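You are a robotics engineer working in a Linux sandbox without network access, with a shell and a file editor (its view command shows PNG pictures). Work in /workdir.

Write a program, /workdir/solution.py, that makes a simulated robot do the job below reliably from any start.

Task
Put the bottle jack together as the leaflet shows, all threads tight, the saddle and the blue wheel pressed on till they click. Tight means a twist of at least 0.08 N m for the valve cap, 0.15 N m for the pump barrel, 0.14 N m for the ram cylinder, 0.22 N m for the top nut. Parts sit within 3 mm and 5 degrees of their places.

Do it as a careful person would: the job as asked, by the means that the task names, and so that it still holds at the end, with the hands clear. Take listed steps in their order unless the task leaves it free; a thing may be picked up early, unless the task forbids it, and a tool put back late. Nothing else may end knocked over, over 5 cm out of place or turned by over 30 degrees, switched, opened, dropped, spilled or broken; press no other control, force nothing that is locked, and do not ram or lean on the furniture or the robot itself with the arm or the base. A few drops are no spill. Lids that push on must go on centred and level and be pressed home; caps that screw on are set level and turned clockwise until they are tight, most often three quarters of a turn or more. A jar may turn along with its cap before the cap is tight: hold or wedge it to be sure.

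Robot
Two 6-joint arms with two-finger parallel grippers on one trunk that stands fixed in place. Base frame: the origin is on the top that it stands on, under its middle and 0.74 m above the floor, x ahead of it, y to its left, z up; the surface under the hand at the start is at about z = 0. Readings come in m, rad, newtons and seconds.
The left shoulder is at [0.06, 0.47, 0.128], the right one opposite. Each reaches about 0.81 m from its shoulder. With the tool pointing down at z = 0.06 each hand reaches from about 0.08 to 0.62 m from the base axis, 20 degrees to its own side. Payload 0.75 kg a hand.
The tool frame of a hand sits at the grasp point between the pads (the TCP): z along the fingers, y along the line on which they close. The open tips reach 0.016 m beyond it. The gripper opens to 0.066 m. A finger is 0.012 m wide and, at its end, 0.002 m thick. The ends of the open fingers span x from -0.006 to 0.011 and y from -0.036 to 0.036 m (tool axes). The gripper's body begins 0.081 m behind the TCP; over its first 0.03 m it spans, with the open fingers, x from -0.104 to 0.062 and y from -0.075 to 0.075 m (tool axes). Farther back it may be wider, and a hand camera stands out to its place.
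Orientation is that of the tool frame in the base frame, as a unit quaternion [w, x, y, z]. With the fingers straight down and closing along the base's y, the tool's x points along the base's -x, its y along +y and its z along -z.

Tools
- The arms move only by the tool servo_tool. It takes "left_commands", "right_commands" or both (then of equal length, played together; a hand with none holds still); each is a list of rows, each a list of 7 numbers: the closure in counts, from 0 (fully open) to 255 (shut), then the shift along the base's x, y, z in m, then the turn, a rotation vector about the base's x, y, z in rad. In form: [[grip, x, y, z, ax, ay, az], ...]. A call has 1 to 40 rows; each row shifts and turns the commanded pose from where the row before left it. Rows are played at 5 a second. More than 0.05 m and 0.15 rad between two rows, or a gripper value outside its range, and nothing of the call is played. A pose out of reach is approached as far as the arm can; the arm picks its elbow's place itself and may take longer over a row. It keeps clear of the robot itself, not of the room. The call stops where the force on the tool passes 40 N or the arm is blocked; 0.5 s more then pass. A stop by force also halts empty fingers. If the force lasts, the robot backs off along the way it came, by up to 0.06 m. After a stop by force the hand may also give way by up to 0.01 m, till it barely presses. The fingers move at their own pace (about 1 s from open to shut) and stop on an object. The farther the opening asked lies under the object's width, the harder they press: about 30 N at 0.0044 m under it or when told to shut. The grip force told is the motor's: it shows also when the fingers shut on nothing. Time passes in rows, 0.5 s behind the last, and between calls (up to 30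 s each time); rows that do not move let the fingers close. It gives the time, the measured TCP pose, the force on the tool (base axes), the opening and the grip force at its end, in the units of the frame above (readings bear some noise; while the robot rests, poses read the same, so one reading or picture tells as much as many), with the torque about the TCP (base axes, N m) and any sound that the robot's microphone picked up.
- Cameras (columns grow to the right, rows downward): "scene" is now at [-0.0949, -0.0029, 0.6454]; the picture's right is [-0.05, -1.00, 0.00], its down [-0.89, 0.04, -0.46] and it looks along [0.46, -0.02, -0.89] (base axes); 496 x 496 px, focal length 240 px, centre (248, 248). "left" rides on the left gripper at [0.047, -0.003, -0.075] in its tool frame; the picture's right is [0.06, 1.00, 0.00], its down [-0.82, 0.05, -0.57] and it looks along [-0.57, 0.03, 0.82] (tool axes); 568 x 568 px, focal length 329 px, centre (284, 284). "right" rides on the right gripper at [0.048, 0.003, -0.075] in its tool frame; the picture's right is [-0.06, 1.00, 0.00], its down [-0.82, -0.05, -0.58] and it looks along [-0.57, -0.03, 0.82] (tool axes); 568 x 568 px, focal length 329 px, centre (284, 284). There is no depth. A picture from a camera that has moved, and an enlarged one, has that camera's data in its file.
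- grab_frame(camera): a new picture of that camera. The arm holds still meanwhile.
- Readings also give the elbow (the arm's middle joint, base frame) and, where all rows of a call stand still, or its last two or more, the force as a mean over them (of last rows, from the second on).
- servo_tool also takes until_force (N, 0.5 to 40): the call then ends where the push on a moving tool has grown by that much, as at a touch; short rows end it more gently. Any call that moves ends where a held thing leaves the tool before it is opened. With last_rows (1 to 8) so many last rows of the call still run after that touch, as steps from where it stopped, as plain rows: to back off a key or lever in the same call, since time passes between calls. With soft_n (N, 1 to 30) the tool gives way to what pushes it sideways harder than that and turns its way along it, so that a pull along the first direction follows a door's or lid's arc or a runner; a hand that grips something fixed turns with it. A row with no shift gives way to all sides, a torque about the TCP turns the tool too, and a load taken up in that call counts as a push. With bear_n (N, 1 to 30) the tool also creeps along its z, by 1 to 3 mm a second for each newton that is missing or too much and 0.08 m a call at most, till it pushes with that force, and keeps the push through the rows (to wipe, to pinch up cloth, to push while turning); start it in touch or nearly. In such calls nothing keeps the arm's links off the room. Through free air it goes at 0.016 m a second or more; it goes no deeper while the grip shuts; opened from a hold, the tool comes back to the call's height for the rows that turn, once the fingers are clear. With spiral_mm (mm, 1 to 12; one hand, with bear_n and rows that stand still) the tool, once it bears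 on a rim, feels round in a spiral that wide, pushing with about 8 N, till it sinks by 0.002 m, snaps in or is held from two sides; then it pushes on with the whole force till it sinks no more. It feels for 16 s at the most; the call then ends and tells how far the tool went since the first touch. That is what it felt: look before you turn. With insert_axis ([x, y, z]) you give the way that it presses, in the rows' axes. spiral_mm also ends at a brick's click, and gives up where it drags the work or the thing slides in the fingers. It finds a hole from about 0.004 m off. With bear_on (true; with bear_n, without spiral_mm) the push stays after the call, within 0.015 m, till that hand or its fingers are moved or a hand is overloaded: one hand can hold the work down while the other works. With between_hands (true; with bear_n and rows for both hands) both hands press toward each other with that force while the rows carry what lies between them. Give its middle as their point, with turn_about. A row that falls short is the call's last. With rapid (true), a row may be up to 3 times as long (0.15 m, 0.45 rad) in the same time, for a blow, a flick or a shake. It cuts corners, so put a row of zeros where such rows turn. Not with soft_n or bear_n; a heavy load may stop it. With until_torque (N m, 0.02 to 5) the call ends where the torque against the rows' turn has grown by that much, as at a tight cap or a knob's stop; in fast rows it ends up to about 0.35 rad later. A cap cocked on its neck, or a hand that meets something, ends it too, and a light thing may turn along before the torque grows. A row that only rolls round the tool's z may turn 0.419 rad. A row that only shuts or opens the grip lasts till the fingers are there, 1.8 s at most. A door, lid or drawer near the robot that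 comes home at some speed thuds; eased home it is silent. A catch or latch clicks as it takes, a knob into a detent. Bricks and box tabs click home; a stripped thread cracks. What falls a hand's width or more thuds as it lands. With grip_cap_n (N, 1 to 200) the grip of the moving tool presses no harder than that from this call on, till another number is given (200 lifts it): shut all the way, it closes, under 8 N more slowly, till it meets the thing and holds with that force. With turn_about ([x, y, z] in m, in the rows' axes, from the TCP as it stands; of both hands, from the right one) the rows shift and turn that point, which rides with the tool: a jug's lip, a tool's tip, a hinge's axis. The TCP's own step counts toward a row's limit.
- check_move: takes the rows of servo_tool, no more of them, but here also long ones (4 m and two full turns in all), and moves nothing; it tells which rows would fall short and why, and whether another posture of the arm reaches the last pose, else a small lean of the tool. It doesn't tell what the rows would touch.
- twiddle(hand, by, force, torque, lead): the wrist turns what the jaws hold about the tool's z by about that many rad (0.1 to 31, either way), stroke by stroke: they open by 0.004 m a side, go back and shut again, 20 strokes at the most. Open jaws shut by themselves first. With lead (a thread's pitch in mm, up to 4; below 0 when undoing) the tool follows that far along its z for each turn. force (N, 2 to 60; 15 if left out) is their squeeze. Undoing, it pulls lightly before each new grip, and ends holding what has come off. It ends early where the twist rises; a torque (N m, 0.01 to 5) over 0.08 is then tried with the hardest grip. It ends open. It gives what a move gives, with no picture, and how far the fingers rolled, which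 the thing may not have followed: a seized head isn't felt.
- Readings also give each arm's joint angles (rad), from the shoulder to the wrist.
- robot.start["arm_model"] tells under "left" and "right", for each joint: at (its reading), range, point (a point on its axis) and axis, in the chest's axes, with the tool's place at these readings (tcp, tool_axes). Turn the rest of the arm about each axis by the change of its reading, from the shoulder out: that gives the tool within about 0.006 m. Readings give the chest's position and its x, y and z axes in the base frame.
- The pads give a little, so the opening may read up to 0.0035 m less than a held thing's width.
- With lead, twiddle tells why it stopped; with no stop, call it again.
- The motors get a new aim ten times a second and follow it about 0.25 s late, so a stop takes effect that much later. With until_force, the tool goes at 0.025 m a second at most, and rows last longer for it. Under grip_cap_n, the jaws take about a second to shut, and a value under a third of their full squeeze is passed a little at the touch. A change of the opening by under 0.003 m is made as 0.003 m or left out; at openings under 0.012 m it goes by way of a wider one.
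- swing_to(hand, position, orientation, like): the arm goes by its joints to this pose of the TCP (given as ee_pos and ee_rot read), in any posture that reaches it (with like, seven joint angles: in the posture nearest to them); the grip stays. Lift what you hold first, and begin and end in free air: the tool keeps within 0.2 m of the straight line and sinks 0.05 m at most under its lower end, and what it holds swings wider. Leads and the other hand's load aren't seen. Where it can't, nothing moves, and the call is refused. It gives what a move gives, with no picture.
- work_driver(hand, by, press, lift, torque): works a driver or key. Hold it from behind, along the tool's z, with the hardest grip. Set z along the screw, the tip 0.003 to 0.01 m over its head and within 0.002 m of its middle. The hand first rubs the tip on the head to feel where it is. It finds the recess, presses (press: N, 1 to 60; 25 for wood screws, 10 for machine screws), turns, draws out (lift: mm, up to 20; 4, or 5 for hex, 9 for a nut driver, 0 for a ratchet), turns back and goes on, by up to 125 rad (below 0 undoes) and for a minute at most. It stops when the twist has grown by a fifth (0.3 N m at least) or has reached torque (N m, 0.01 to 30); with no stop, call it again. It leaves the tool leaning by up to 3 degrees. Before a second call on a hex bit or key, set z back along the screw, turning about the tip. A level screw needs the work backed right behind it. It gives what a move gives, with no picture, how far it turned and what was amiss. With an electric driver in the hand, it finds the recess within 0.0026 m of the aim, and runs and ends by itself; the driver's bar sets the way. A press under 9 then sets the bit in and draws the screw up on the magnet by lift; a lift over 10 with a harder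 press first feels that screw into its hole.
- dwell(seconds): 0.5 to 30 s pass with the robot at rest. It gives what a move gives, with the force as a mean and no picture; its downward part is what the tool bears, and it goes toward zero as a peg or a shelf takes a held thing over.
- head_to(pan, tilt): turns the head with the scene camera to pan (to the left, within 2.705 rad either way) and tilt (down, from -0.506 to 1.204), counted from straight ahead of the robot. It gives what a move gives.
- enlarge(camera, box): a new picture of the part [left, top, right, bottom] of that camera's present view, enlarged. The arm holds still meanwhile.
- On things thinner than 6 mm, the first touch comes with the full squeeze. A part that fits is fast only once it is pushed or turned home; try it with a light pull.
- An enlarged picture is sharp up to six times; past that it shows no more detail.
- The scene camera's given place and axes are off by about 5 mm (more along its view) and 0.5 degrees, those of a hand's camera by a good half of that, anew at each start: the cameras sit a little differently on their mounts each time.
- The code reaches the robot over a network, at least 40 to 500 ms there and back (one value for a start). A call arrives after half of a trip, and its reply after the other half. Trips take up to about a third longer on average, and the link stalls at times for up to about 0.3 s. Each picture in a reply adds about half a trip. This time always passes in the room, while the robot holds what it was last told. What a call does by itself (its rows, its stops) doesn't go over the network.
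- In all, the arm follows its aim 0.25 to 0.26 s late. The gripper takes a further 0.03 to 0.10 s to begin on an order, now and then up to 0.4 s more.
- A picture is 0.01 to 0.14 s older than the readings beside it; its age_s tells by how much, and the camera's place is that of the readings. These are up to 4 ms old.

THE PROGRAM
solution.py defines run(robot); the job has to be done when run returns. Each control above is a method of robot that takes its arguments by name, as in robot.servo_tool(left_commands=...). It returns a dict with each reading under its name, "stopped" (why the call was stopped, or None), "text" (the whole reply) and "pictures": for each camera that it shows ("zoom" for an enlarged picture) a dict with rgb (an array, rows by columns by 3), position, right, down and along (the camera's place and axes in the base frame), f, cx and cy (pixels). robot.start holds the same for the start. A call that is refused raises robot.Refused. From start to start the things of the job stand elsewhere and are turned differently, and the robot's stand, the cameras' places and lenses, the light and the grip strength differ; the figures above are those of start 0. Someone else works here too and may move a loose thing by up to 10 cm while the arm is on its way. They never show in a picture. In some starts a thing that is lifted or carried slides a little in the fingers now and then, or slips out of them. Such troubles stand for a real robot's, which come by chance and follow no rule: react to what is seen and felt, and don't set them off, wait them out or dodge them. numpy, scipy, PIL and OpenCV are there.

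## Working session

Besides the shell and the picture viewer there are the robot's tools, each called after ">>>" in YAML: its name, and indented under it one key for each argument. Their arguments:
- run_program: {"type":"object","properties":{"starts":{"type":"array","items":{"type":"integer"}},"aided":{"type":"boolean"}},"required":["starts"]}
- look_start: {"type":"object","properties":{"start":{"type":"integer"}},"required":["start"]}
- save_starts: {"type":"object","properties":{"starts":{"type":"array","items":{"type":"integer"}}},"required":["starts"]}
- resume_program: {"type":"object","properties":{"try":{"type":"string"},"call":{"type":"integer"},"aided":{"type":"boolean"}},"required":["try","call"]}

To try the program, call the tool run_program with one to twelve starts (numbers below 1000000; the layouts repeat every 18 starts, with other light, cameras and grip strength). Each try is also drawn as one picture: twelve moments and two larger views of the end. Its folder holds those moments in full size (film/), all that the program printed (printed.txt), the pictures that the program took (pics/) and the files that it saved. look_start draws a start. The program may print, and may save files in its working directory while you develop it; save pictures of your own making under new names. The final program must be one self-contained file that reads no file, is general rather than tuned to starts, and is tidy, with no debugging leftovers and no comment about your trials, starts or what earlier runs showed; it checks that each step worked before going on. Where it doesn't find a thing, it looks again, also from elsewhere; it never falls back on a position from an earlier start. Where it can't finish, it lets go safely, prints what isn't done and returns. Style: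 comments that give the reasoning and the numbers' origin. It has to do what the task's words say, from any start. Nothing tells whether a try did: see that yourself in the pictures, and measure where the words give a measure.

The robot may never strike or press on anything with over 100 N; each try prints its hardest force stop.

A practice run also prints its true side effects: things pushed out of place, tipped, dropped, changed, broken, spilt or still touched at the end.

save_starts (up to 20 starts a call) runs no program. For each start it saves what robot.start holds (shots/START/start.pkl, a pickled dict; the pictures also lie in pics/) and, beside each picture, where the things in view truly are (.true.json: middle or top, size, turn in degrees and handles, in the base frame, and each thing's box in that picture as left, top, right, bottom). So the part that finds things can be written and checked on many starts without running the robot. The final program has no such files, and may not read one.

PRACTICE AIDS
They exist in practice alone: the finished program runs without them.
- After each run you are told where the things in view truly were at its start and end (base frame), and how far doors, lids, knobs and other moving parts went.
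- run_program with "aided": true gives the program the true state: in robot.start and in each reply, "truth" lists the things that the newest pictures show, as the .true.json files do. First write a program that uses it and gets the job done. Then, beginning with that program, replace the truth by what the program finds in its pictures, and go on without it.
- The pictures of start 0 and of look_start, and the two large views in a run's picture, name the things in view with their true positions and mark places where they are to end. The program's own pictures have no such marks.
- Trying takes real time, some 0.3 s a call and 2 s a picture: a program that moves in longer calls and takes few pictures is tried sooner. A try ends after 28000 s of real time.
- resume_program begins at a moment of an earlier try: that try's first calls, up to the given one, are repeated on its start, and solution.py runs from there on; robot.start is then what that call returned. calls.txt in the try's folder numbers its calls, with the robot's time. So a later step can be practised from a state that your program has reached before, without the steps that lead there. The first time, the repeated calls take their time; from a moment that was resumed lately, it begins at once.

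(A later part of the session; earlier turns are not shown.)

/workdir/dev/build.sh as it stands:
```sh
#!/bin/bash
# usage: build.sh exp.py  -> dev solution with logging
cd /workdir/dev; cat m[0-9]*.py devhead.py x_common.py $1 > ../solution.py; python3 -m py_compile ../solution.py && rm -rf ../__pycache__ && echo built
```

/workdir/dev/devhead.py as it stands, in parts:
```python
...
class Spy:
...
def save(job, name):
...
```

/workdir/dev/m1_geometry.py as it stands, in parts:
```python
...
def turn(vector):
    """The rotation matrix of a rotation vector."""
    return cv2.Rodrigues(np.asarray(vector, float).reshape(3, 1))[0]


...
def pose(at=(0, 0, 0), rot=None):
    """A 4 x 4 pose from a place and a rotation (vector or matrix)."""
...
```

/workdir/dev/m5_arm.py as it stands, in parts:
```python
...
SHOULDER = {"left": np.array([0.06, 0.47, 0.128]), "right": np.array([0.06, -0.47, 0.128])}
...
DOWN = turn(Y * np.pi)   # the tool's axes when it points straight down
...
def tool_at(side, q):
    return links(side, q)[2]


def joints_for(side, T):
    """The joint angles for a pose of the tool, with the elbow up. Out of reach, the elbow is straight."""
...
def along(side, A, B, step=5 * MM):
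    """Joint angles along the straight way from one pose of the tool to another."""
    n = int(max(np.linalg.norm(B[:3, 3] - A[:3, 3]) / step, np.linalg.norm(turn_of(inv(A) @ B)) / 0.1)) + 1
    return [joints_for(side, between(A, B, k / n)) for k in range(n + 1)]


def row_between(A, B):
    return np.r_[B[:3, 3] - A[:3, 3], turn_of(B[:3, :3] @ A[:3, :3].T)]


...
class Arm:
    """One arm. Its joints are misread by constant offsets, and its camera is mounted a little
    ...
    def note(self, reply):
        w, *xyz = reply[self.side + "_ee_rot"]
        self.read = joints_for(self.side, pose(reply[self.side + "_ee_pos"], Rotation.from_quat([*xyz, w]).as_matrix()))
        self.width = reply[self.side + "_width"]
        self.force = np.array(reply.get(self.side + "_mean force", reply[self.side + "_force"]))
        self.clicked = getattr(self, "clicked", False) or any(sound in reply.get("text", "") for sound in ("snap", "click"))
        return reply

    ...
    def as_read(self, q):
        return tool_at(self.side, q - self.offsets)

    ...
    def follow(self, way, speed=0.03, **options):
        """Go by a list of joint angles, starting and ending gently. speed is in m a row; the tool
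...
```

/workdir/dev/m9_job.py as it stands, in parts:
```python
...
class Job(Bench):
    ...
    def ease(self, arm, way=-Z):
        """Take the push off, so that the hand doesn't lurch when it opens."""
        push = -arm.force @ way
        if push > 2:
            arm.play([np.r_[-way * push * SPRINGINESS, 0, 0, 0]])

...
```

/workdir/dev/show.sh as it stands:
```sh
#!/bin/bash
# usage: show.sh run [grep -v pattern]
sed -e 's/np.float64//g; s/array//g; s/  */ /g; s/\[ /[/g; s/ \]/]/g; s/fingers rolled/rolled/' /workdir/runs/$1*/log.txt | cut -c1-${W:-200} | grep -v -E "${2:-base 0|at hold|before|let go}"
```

```bash
cd /workdir/dev; W=170 ./show.sh 038 "base 0|at hold|let go|twiddle|slide|trim"
```

```text
[983] plan lever 0.416 right tilts [0, 0] to [282.23 36.84 93.] cam [-1. -0.] hold [0. -0. 52.]
[986] refind lever 0.984 [3.5 1.66 0.] 0.953
[991] gripped 15.500 [0.09 -0.27 0.48 -0.48 2.2 1.73]
[996] load lever 15.500 ((0.8), ([0.37, 0.14, 0.02, 0.01, 0.03, 0.01])) ((0.83), ([1.51, 0.14, -0.27, 0.03, -0.49, 0.]))
[1000] load lever 15.500 ((0.81), ([0.28, 0.02, -0.05, -0. , -0.06, 0.02])) ((0.83), ([1.12, 0.01, -0.1 , 0.04, -0.7 , -0.]))
[1010] bear left -0.5 side [-0.14 0.64 0.] tilt [-0.19 0.72 -0.29] F [1.14 2.23 3.27] w 15.5 
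[1011] bear left -0.4 side [-0.15 0.33 0.] tilt [-0.18 0.72 -0.2] F [0.57 0.92 5.67] w 15.5 
[1017] home left -0.8 side [0.49 0. 1.13] tilt [0.12 0.09 -0.01] F [-5.3 -10.58 -1.16] w 15.5 [([67.0, 0.0, 93.0], 0, -90.0)]
[1019] home left -0.8 side [0.51 0. 1.17] tilt [0.04 0.01 -0.01] F [-6.23 -11.97 -2.06] w 15.5 [([67.0, 0.0, 93.0], 0, -90.0)]
[1025] seated lever 0.807 [0.04 -0.18 2.14 -0.2 0.71 0.28] [([70.0, 0.0, 92.0], 1, -90.0)]
[1025] saved 16
[1025] plan pin 1.071 left tilts [30, 30] to [302.03 34.28 93.] cam [-0. -0.87] hold [0. -0. 46.]
[1028] refind pin 0.942 [0.28 5.61 -0.] 0.117
[1039] gripped 18.500 [1.02 0.88 -0.23 -1.32 7.38 -0.66]
[1044] load pin 18.500 ((0.77), ([1.3 , -0.57, 0.7 , 0.01, 0.11, 0.03])) ((0.81), ([1.55, -0.64, 0.25, 0.25, 1. , 0.46]))
[1047] load pin 18.500 ((0.77), ([0.1 , -0.17, -0.07, 0.05, 0.05, 0.08])) ((0.81), ([0.31, -0.16, -0.54, 0.19, 0.72, 0.31]))
[1058] bear left 32.5 side [0.01 -1.02 -0.14] tilt [0.2 0.16 0.06] F [-3.8 3.39 0.22] w 18.5 
[1059] spiral left 1.2 side [0.01 -1.1 -0.52] tilt [0.51 1.05 0.33] F [-3.99 5.65 -1.35] w 18.5 the left tool went since the first touch: [0.0315, 0.0, 0.0005] | stopped 
[1060] bear left 1.1 side [0.01 -1. -0.82] tilt [0.51 1.27 0.33] F [-3.4 5.15 0.17] w 18.5 
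[1065] seated pin 0.795 [0.16 -0.11 2.23 0.37 0.54 -3.94] [([23.0, -9.0, 92.0], 3, -90.0)]
[1065] saved 17
[1065] plan handle 0.604 right tilts [0, 0] to [282.49 -28.09 93.] cam [-1. 0.] hold [0. -0. 95.]
[1068] refind handle 0.988 [13.15 5.31 -0.] 0.805
[1072] gripped 20.400 [-0.44 -0.25 0.19 1.95 -2.43 -2.81]
[1077] load handle 20.400 ((0.74), ([0.31, 0.1 , -0.44, 0. , -0.14, 0.07])) ((0.72), ([0.95, 0.11, -0.87, 0. , -0.13, 0.07]))
[1082] load handle 20.400 ((0.74), ([0.14, 0.02, -0.1 , 0. , 0.04, -0.01])) ((0.72), ([0.66, 0.02, -0.45, 0. , 0.09, -0.02]))
[1088] bear left 3.8 side [0.17 0. -1.26] tilt [-0.18 -0.03 0.28] F [-3.41 -5.03 -2.62] w 20.4 
[1089] bear left -2.7 side [1.85 0.01 -3.31] tilt [0.05 -0.73 0.33] F [-3.86 -8.98 -1.48] w 20.4 
[1090] bear left -2.8 side [2.05 0.01 -3.31] tilt [0.05 -0.74 0.33] F [-3.1 -9.78 -0.66] w 20.4 
[1095] seated handle 0.378 [0.02 0.6 -1.67 -0.79 -0.06 4.1] [([165.0, 0.0, 85.0], 5, -90.0)]
[1095] saved 18
```

View /workdir/runs/038_start3/film.png

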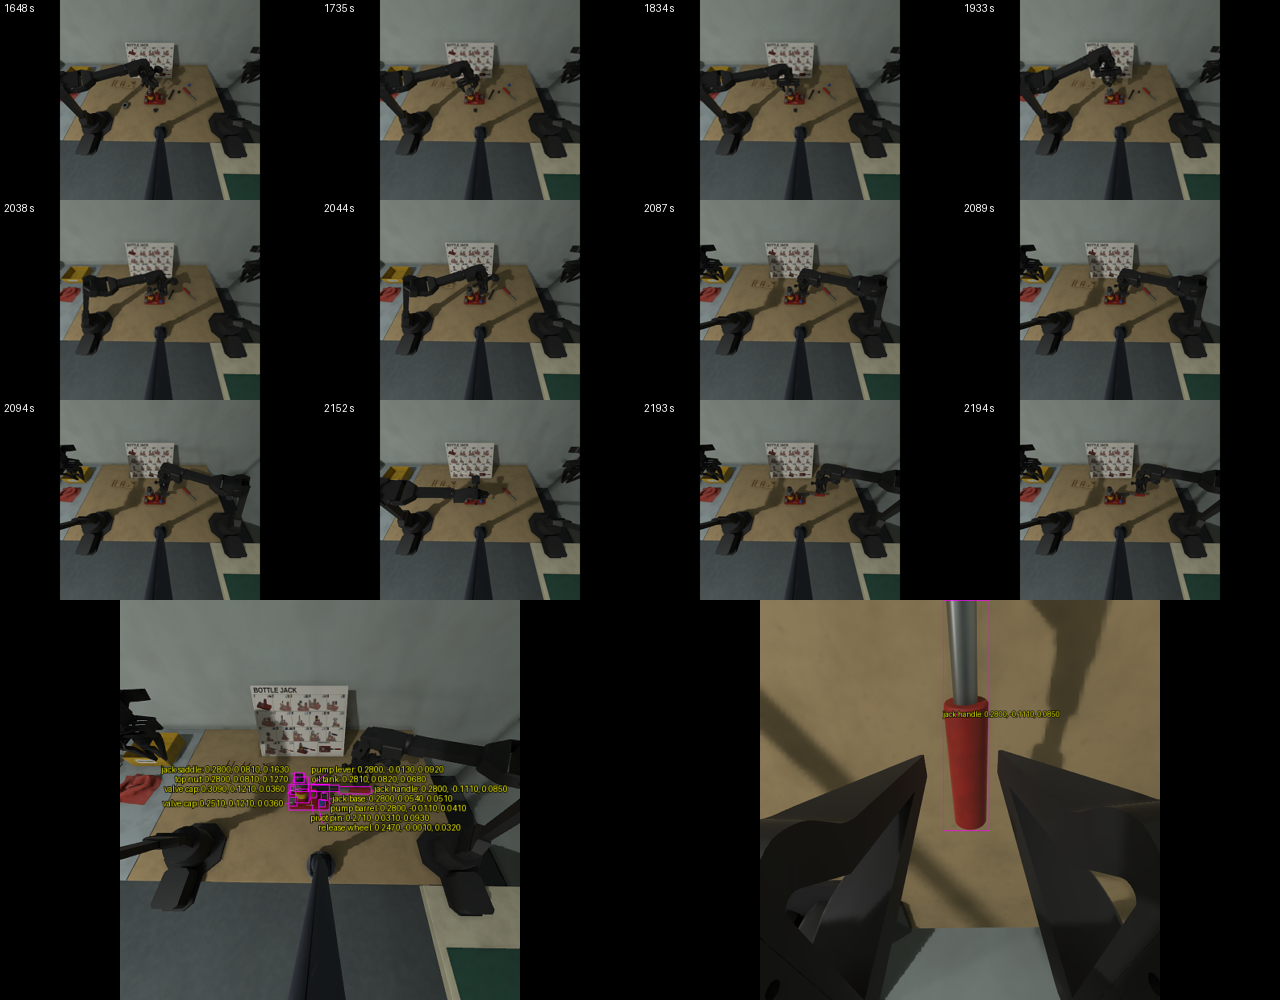

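```bash
cd /workdir/dev
export OMP_NUM_THREADS=1; cat > t_step.py <<'E'
from lib import *
def calls(run):
    f=open(glob.glob(f'../runs/{run}*/calls.pkl')[0],'rb'); out=[]
    while True:
        try: out.append(pickle.load(f))
        except EOFError: return out
def rd(r,side):
    w,*xyz=r[side+'_ee_rot']; T=pose(r[side+'_ee_pos'],Rotation.from_quat([*xyz,w]).as_matrix()); return T,joints_for(side,T)
def jac(side,q):
    T=tool_at(side,q); return np.array([row_between(T,tool_at(side,q+1e-5*e))/1e-5 for e in np.eye(6)]).T
if __name__=='__main__':
    C=calls(sys.argv[1]); prev=None
    np.set_printoptions(precision=1,linewidth=200,formatter={'float':lambda x:'%6.1f'%x})
    for n,name,k,r in C:
        if int(sys.argv[2])<=n<=int(sys.argv[3]) and prev is not None:
            side=sys.argv[4]
            if side+'_ee_rot' not in r: print(n,name); continue
            T0,q0=rd(prev,side); T1,q1=rd(r,side); J=jac(side,q1)
            rows=np.array(k.get(side+'_commands',np.zeros((1,7))))[:,1:]
            aim=np.linalg.solve(J,rows.sum(0))
            tau=-J.T@np.r_[r[side+'_force'],r[side+'_moment']]
            print(n,name[:5],len(rows),'B' if 'bear_n' in k else ' ','aim',aim*1e3,'got',(q1-q0)*1e3,'tau*10',tau*10)
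        if 'left_ee_rot' in r: prev=r
E
python3 t_step.py 038 995 1022 right; python3 t_step.py 038 1044 1057 left
```

```text
995 servo 12   aim [ 158.2  235.0 -688.5    8.2  502.3 1269.1] got [ 185.9   70.2 -463.0  -46.9  391.0 1310.4] tau*10 [   1.9  -20.8  -33.7    1.6  -18.9   -0.0]
996 grab_frame
997 servo 1   aim [ -14.4  -38.4   82.5   40.8  -65.1  -13.8] got [  -5.5   -8.3   68.0   34.0  -58.6    0.1] tau*10 [  -0.1   -3.3   24.0   -0.1   22.4    0.0]
998 servo 1   aim [  -1.1   -5.6   27.7    7.0  -29.8   -6.6] got [  -1.1   -6.8   26.6    6.3  -32.5    0.2] tau*10 [   1.8   -4.9   22.8    0.6   21.7   -0.0]
999 servo 1   aim [   0.8    9.2    8.5   -0.8   -9.4   -6.6] got [  -0.1   -0.6   17.6   -0.8  -12.2  -12.1] tau*10 [   0.5   -6.9   15.5   -0.1   16.6   -0.3]
1000 grab_frame
1001 servo 1   aim [  -4.0   10.3   16.7    5.6  -18.8    2.5] got [  -1.8    0.8   15.2    7.6  -18.4   -3.3] tau*10 [  -1.8  -10.0   -0.8    0.1    5.2    0.0]
1002 servo 1   aim [   0.1    3.1    9.7   -2.7  -11.2    6.2] got [  -1.0   -1.5   12.1   -1.8  -10.1    1.4] tau*10 [   0.6    2.0   13.3    0.4    9.4   -0.1]
1003 servo 1   aim [   0.7    3.4   -4.2    0.9   -6.1    4.8] got [  -0.4   -0.7    1.5    2.0   -1.7    7.9] tau*10 [  -0.0  -14.4  -21.0    0.1  -11.5    0.0]
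1004 servo 1   aim [   0.3    4.0   -2.7   -1.0    1.5   -3.3] got [  -0.2    0.5   -0.6   -1.2   -3.6   -1.5] tau*10 [   1.6  -12.7  -13.5    0.7   -5.9    0.3]
1005 servo 1   aim [   0.1    3.7    4.8    0.6    0.3    0.8] got [  -0.2    2.0   -3.0   -0.0    1.0   -0.1] tau*10 [  -1.0    1.6   -1.6   -0.3   -3.5   -0.0]
1006 servo 1   aim [   0.1    1.9    6.2    0.0   -1.5    0.0] got [  -0.2    0.5    5.6    2.5   -4.9    0.6] tau*10 [  -0.2  -10.6  -12.7    0.9   -4.8   -0.2]
1007 servo 1   aim [   0.1    2.2    3.8   -1.9   -6.7   -0.3] got [   0.3    5.6   -1.2   -0.6    0.2   -1.2] tau*10 [  -3.2    5.1    4.7   -1.1    0.2   -0.2]
1008 servo 1   aim [  -0.2   -7.8   11.2   -1.0   -9.9    0.6] got [  -0.1   -0.5    5.1   -0.6   -6.5   -0.4] tau*10 [   1.7    3.3    9.7    0.2    5.7   -0.3]
1009 servo 1   aim [   0.1    1.2    1.0   -0.1    0.2    0.2] got [  -0.7    0.5    5.0    1.3   -1.7   -1.1] tau*10 [   3.4    3.2    9.9    1.0    5.8    0.0]
1010 servo 9 B aim [   0.0   -0.0    0.0    0.0    0.0   -0.0] got [  -0.3    1.8   48.9   -0.2  -65.1   -5.2] tau*10 [  -5.4   59.1   40.1   -3.4    2.6    0.4]
1011 servo 5 B aim [   0.0   -0.0    0.0    0.0    0.0   -0.0] got [  -0.1   -1.3    1.8    0.1   -0.6    1.3] tau*10 [   0.9   21.5   19.1   -0.3    5.2    0.6]
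1012 servo 1   aim [   0.0   -3.4  -11.0   -0.1   14.3    0.8] got [   1.0    1.3   -2.8   -1.9    8.2    5.8] tau*10 [   1.7   -1.2  -11.4   -0.0   -6.9   -0.1]
1013 servo 1   aim [   3.1   23.5  -41.1    1.2   25.2    0.8] got [   0.7   17.3  -32.9   -2.1   28.7    2.2] tau*10 [   1.3  -14.3  -30.9    1.0  -18.0    0.3]
1014 servo 1   aim [   2.0    5.9  -10.1    1.0   -4.9    1.1] got [   1.5    7.6  -13.6    1.9    5.3    1.5] tau*10 [  -1.4  -15.8  -29.8    1.3  -17.6    0.0]
1015 servo 1   aim [   1.7    4.6  -10.2   -1.0   -5.5    1.7] got [   2.0    4.5   -9.2    1.3   -4.1   -1.0] tau*10 [  -3.9  -11.8  -36.7   -0.6  -24.8   -0.1]
1016 servo 5 B aim [   0.0   -0.0    0.0    0.0    0.0   -0.0] got [  -0.3    1.5   -2.5    0.6    2.9   -0.2] tau*10 [   3.5  -12.7  -34.4    2.4  -22.8   -0.2]
1017 grab_frame
1018 servo 5 B aim [   0.0   -0.0    0.0    0.0    0.0   -0.0] got [   0.7    0.4   -1.1   -1.9    1.3    1.1] tau*10 [   4.5  -14.9  -42.4    2.9  -28.3    0.3]
1019 grab_frame
1020 servo 1   aim [  -9.8  -35.2   59.9   -0.0  -24.1  -11.2] got [  -2.2  -16.4   34.5    2.0  -31.2   -4.0] tau*10 [  -1.6   16.3   35.5   -1.6   20.9   -0.1]
1021 servo 1   aim [   0.0   -1.7   -5.9   -0.1    7.6    0.5] got [  -0.4   -1.3    1.9   -0.7    3.8   -0.2] tau*10 [  -0.7   -6.1    7.7   -0.5   10.8    0.1]
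1022 servo 1   aim [   0.0   -0.0    0.0    0.0    0.0   -0.0] got [  -0.3   -1.8    6.5   -1.3   -2.1   -0.3] tau*10 [   1.6    4.3   23.4   -0.5   16.5    0.0]
1044 grab_frame
1045 servo 2   aim [  26.3  -32.4   97.2   -6.2 -133.1  -50.1] got [  20.5   -8.5   95.7  -12.8 -124.4  -52.9] tau*10 [   9.5   -4.5   15.1   -1.2   12.4   -0.4]
1046 servo 1   aim [   5.7   -2.6    3.5    7.3   -9.7    9.2] got [   7.3   -3.1    2.9   -1.6   -9.1   11.8] tau*10 [   9.5   -8.4   13.2    1.4   12.9    0.7]
1047 grab_frame
1048 servo 1   aim [   9.5   13.2  -12.0    9.3   -3.3    2.4] got [   7.7   -0.8   -0.5    8.8   -0.8    0.2] tau*10 [  -0.7   -8.8  -13.3    4.1   -6.2   -0.2]
1049 servo 1   aim [   7.4    5.9   -4.3   -0.7   -5.5    8.7] got [   7.3   -0.5   -1.6    0.7   -9.0    3.2] tau*10 [  -5.5   -4.5  -15.3    3.1  -10.2    0.5]
1050 servo 1   aim [   7.2    5.0   -2.4    0.0    0.3    9.3] got [   7.4    1.7   -3.5   -0.4    0.2   14.2] tau*10 [  -6.1   -3.1  -14.9    2.7  -10.3    0.8]
1051 servo 1   aim [  -0.6   -2.8    4.9    0.3   -1.5   -1.9] got [   0.2    0.3   -0.5   -0.0    0.1    0.3] tau*10 [  -4.8   -4.3   -9.1    1.7   -6.0    0.2]
1052 servo 1   aim [   0.2   -0.7    0.8    0.0   -0.2   -2.0] got [  -0.6   -0.7    2.0    3.1   -3.0   -0.9] tau*10 [  -0.7    1.8   -0.9    0.3   -2.8   -0.1]
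1053 servo 1   aim [   0.9    1.9   -3.9   -1.6    2.5   -0.1] got [   0.2    0.0   -0.1    0.0   -0.1    0.2] tau*10 [  -1.6    0.6    0.5    0.3   -1.1    0.3]
1054 servo 1   aim [   0.2    0.0   -0.1   -0.2   -0.1   -0.1] got [   0.2    0.3   -0.5   -0.0    0.1    0.3] tau*10 [  -3.5   -3.3   -4.6    0.9   -3.1    0.3]
1055 servo 1   aim [   7.5    3.3   -4.9    0.0   -4.3    7.5] got [   5.4   -1.2    2.7    1.0   -8.7   -1.9] tau*10 [   1.4    0.1   -8.8    3.0   -6.8    0.0]
1056 servo 1   aim [   5.0    3.6   -4.8   -1.3    5.4    8.2] got [   0.0    5.1   -6.3   -0.9    7.2    8.9] tau*10 [   0.5   -8.7  -25.2    7.2  -12.4    0.7]
1057 servo 1   aim [   5.0   -7.2    6.6    0.1   -4.4   -2.1] got [   0.6    0.6   -0.6    0.1   -1.2   -3.9] tau*10 [   3.7   -6.3   -6.9    3.3   -3.2    0.4]
```

```bash
cd /workdir/dev; cat > x_c.py <<'E'


def run(robot):
    robot = Spy(robot)
    arms = [Arm(robot, s) for s in SHOULDER]
    rng = np.random.default_rng(5)
    for arm, y in zip(arms, (0.13, -0.13)):
        arm.follow(along(arm.side, arm.T, pose((0.28, y, 0.21), DOWN)))
    def both(rows):
        r = robot.servo_tool(**{a.side + '_commands': [[0, *map(float, x)] for x in rr] for a, rr in zip(arms, rows)})
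        for a in arms: a.note(r)
    total = [np.zeros(6), np.zeros(6)]
    for n in range(45):
        rows = []
        for a, t in zip(arms, total):
            want = rng.normal(size=6) * [4, 10, 10, 5, 8, 5] * 1e-3 * (0.5 if n % 3 else 1.3) - 0.25 * t
            t += want
            rows.append([row_between(a.as_read(a.q), a.as_read(a.q + want))])
        both(rows)
        both([[np.zeros(6)]] * 2)
        if n % 3 == 0: both([[np.zeros(6)] * 5] * 2)
E
./build.sh x_c.py
```

```text
built
```

>>> run_program:
  starts: [0,1,2,3]

```text
start 0: the program ran to its end; ended at 127 s after 107 calls; force stops 0; side effects: none; picture: runs/039_start0/film.png
truly, at the start (base frame, m): jack base middle [0.201, -0.045, 0.051], turned 151.0 degrees; check valve middle [0.378, 0.303, 0.012], turned 123.0 degrees; check valve middle [0.332, 0.314, 0.012], turned -7.0 degrees; copper washer middle [0.361, 0.107, 0.017], turned -89.0 degrees; return spring middle [0.201, -0.215, 0.01], turned -124.0 degrees; pump plunger middle [0.271, 0.164, 0.021], turned 106.0 degrees; tank seal middle [0.375, 0.245, 0.019], turned -89.0 degrees; tank seal middle [0.377, 0.165, 0.019], turned -89.0 degrees; jack ram middle [0.338, -0.215, 0.073], turned -120.0 degrees; oil tank middle [0.404, -0.005, 0.045], turned -111.0 degrees; pump lever middle [0.403, -0.319, 0.009], turned -130.0 degrees; pivot pin middle [0.225, -0.397, 0.01], turned 168.0 degrees; jack handle middle [0.403, -0.166, 0.011], turned 74.0 degrees; valve cap middle [0.29, 0.221, 0.013], turned 179.0 degrees; valve cap middle [0.466, 0.261, 0.013], turned 137.0 degrees; pump barrel middle [0.173, 0.173, 0.013], turned -160.0 degrees
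truly, at the end (base frame, m): jack base middle [0.201, -0.045, 0.051], turned 151.0 degrees; check valve middle [0.378, 0.303, 0.012], turned 123.0 degrees; check valve middle [0.332, 0.314, 0.012], turned -7.0 degrees; copper washer middle [0.361, 0.107, 0.017], turned -89.0 degrees; return spring middle [0.201, -0.215, 0.01], turned -124.0 degrees; pump plunger middle [0.271, 0.164, 0.021], turned 106.0 degrees; tank seal middle [0.375, 0.245, 0.019], turned -89.0 degrees; tank seal middle [0.377, 0.165, 0.019], turned -89.0 degrees; jack ram middle [0.338, -0.215, 0.073], turned -120.0 degrees; oil tank middle [0.404, -0.005, 0.045], turned -111.0 degrees; pump lever middle [0.403, -0.319, 0.009], turned -130.0 degrees; pivot pin middle [0.225, -0.397, 0.01], turned 168.0 degrees; jack handle middle [0.403, -0.166, 0.011], turned 74.0 degrees; valve cap middle [0.29, 0.221, 0.013], turned 179.0 degrees; pump barrel middle [0.173, 0.173, 0.013], turned -160.0 degrees; ram cylinder middle [0.454, 0.389, 0.015], turned -61.0 degrees

start 1: the program ran to its end; ended at 115 s after 107 calls; force stops 0; side effects: none; picture: runs/039_start1/film.png
truly, at the start (base frame, m): jack base middle [0.19, -0.024, 0.051], turned 96.0 degrees; check valve middle [0.307, 0.163, 0.012], turned 97.0 degrees; copper washer middle [0.385, 0.112, 0.017], turned -98.0 degrees; return spring middle [0.384, -0.291, 0.01], turned 3.0 degrees; pump plunger middle [0.312, 0.041, 0.021], turned -65.0 degrees; tank seal middle [0.421, 0.246, 0.019], turned -98.0 degrees; tank seal middle [0.41, 0.167, 0.019], turned -98.0 degrees; jack ram middle [0.374, -0.226, 0.073], turned -73.0 degrees; oil tank middle [0.518, 0.218, 0.045], turned -39.0 degrees; pump lever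 middle [0.187, -0.329, 0.009], turned -3.0 degrees; pivot pin middle [0.519, -0.312, 0.01], turned 174.0 degrees; jack handle middle [0.38, -0.408, 0.011], turned -109.0 degrees; valve cap middle [0.236, 0.172, 0.013], turned -68.0 degrees; valve cap middle [0.235, 0.257, 0.013], turned 49.0 degrees; pump barrel middle [0.306, -0.064, 0.013], turned -119.0 degrees; top nut middle [0.117, 0.315, 0.013], turned -79.0 degrees
truly, at the end (base frame, m): jack base middle [0.19, -0.024, 0.051], turned 96.0 degrees; check valve middle [0.307, 0.163, 0.012], turned 97.0 degrees; copper washer middle [0.385, 0.112, 0.017], turned -98.0 degrees; return spring middle [0.384, -0.291, 0.01], turned 3.0 degrees; pump plunger middle [0.312, 0.041, 0.021], turned -65.0 degrees; tank seal middle [0.421, 0.246, 0.019], turned -98.0 degrees; tank seal middle [0.41, 0.167, 0.019], turned -98.0 degrees; jack ram middle [0.374, -0.226, 0.073], turned -73.0 degrees; oil tank middle [0.518, 0.218, 0.045], turned -39.0 degrees; pump lever middle [0.187, -0.329, 0.009], turned -3.0 degrees; pivot pin middle [0.519, -0.312, 0.01], turned 174.0 degrees; jack handle middle [0.38, -0.408, 0.011], turned -109.0 degrees; valve cap middle [0.236, 0.172, 0.013], turned -68.0 degrees; valve cap middle [0.235, 0.257, 0.013], turned 49.0 degrees; pump barrel middle [0.306, -0.064, 0.013], turned -119.0 degrees; ram cylinder middle [0.446, 0.366, 0.015], turned 14.0 degrees

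start 2: the program ran to its end; ended at 123 s after 107 calls; force stops 0; side effects: none; picture: runs/039_start2/film.png
truly, at the start (base frame, m): jack base middle [0.34, -0.029, 0.051], turned -20.0 degrees; check valve middle [0.258, 0.096, 0.012], turned -120.0 degrees; check valve middle [0.332, 0.192, 0.012], turned 166.0 degrees; copper washer middle [0.435, 0.144, 0.017], turned -82.0 degrees; return spring middle [0.216, -0.137, 0.01], turned 107.0 degrees; pump plunger middle [0.568, 0.335, 0.021], turned -68.0 degrees; tank seal middle [0.433, 0.283, 0.019], turned -82.0 degrees; tank seal middle [0.445, 0.204, 0.019], turned -82.0 degrees; jack ram middle [0.54, -0.256, 0.073], turned -108.0 degrees; oil tank middle [0.257, 0.211, 0.045], turned 55.0 degrees; pump lever middle [0.258, -0.338, 0.009], turned 0.0 degrees; pivot pin middle [0.55, -0.389, 0.01], turned 143.0 degrees; jack handle middle [0.413, -0.239, 0.011], turned -103.0 degrees; valve cap middle [0.198, 0.045, 0.013], turned -1.0 degrees; valve cap middle [0.173, 0.343, 0.013], turned -67.0 degrees; pump barrel middle [0.339, -0.18, 0.013], turned 3.0 degrees
truly, at the end (base frame, m): jack base middle [0.34, -0.029, 0.051], turned -20.0 degrees; check valve middle [0.258, 0.096, 0.012], turned -120.0 degrees; check valve middle [0.332, 0.192, 0.012], turned 166.0 degrees; return spring middle [0.216, -0.137, 0.01], turned 107.0 degrees; pump plunger middle [0.568, 0.335, 0.021], turned -68.0 degrees; tank seal middle [0.433, 0.283, 0.019], turned -82.0 degrees; tank seal middle [0.445, 0.204, 0.019], turned -82.0 degrees; jack ram middle [0.54, -0.256, 0.073], turned -108.0 degrees; oil tank middle [0.257, 0.211, 0.045], turned 55.0 degrees; pump lever middle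 [0.258, -0.338, 0.009], turned 0.0 degrees; pivot pin middle [0.55, -0.389, 0.01], turned 143.0 degrees; jack handle middle [0.413, -0.239, 0.011], turned -103.0 degrees; valve cap middle [0.198, 0.045, 0.013], turned -1.0 degrees; valve cap middle [0.173, 0.343, 0.013], turned -67.0 degrees; pump barrel middle [0.339, -0.18, 0.013], turned 3.0 degrees; ram cylinder middle [0.148, 0.031, 0.015], turned -94.0 degrees

start 3: the program ran to its end; ended at 107 s after 107 calls; force stops 0; side effects: none; picture: runs/039_start3/film.png
truly, at the start (base frame, m): jack base middle [0.279, 0.058, 0.051], turned -90.0 degrees; check valve middle [0.366, 0.176, 0.012], turned -30.0 degrees; copper washer middle [0.428, 0.322, 0.017], turned -96.0 degrees; return spring middle [0.36, -0.166, 0.01], turned -20.0 degrees; pump plunger middle [0.474, 0.128, 0.021], turned -127.0 degrees; tank seal middle [0.461, 0.458, 0.019], turned -96.0 degrees; tank seal middle [0.452, 0.378, 0.019], turned -96.0 degrees; jack ram middle [0.52, -0.152, 0.073], turned -67.0 degrees; oil tank middle [0.351, 0.475, 0.045], turned -175.0 degrees; pump lever middle [0.332, -0.095, 0.009], turned -26.0 degrees; pivot pin middle [0.462, 0.024, 0.01], turned 169.0 degrees; jack handle middle [0.338, -0.255, 0.011], turned 33.0 degrees; valve cap middle [0.312, 0.394, 0.013], turned 166.0 degrees; valve cap middle [0.265, 0.199, 0.013], turned 84.0 degrees; pump barrel middle [0.449, -0.07, 0.013], turned -138.0 degrees; ram cylinder middle [0.118, 0.239, 0.015], turned 104.0 degrees
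truly, at the end (base frame, m): jack base middle [0.279, 0.058, 0.051], turned -90.0 degrees; check valve middle [0.366, 0.176, 0.012], turned -30.0 degrees; copper washer middle [0.428, 0.322, 0.017], turned -96.0 degrees; return spring middle [0.36, -0.166, 0.01], turned -20.0 degrees; pump plunger middle [0.474, 0.128, 0.021], turned -127.0 degrees; tank seal middle [0.461, 0.458, 0.019], turned -96.0 degrees; tank seal middle [0.452, 0.378, 0.019], turned -96.0 degrees; jack ram middle [0.52, -0.152, 0.073], turned -67.0 degrees; oil tank middle [0.351, 0.475, 0.045], turned -175.0 degrees; pump lever middle [0.332, -0.095, 0.009], turned -26.0 degrees; pivot pin middle [0.462, 0.024, 0.01], turned 169.0 degrees; jack handle middle [0.338, -0.255, 0.011], turned 33.0 degrees; valve cap middle [0.312, 0.394, 0.013], turned 166.0 degrees; valve cap middle [0.265, 0.199, 0.013], turned 84.0 degrees; pump barrel middle [0.449, -0.07, 0.013], turned -138.0 degrees; ram cylinder middle [0.118, 0.239, 0.015], turned 104.0 degrees
```

```bash
cd /workdir/runs; for d in $(ls | tail -4); do echo $d $(stat -c '%w %y' $d/calls.pkl | cut -c12-19,48-55); done
```

```text
039_start0 14:42:5714:44:18
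039_start1 14:42:5914:44:12
039_start2 14:42:5914:44:15
039_start3 14:42:5614:44:07
```

```bash
cd /workdir/dev; export OMP_NUM_THREADS=1; cat > t_fric.py <<'E'
from t_step import *
import matplotlib
E
python3 -c "import matplotlib" 2>&1; cat > t_fric.py <<'E'
from t_step import *
def series(run,side):
    C=[c for c in calls(run) if 'left_commands' in c[2] and 'right_commands' in c[2]]
    # command pose relative: start at first reading
    Tc=rd(C[0][3],side)[0].copy(); cmd=[];q=[];t=[];nr=[]
    for i,(n,name,k,r) in enumerate(C):
        if i:
            for row in np.array(k[side+'_commands'])[:,1:]:
                Tc=pose(Tc[:3,3]+row[:3],turn(row[3:])@Tc[:3,:3])
        cmd.append(joints_for(side,Tc)); ja=np.array(r[side+'_joint angles'])
        q.append(rd(r,side)[1]); t.append(r['clock']); nr.append(len(k[side+'_commands']))
    cmd=np.array(cmd);q=np.array(q)
    return (cmd-cmd[0])*1e3,(q-q[0])*1e3,np.array(t),np.array(nr)
if __name__=='__main__':
    W=Image.new('RGB',(1800,1200),'white'); d=ImageDraw.Draw(W)
    for col,(run,side) in enumerate((('039_start0','left'),('039_start3','right'))):
        c,q,t,nr=series(run,side)
        for j in range(6):
            X_=lambda i: col*900+10+i*16; Y_=lambda v: 100+200*j-v*3.2
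            n=55
            d.line([(X_(i),Y_(c[i,j]-c[:n,j].mean())) for i in range(n)],fill='red')
            d.line([(X_(i),Y_(q[i,j]-q[:n,j].mean())) for i in range(n)],fill='blue')
            for i in range(n): d.ellipse([X_(i)-2,Y_(q[i,j]-q[:n,j].mean())-2,X_(i)+2,Y_(q[i,j]-q[:n,j].mean())+2],fill='blue' if nr[i]==1 else 'green')
    W.save('/tmp/a.png')
E
python3 t_fric.py
```

```text
Traceback (most recent call last):
  File "<string>", line 1, in <module>
    import matplotlib
ModuleNotFoundError: No module named 'matplotlib'
```

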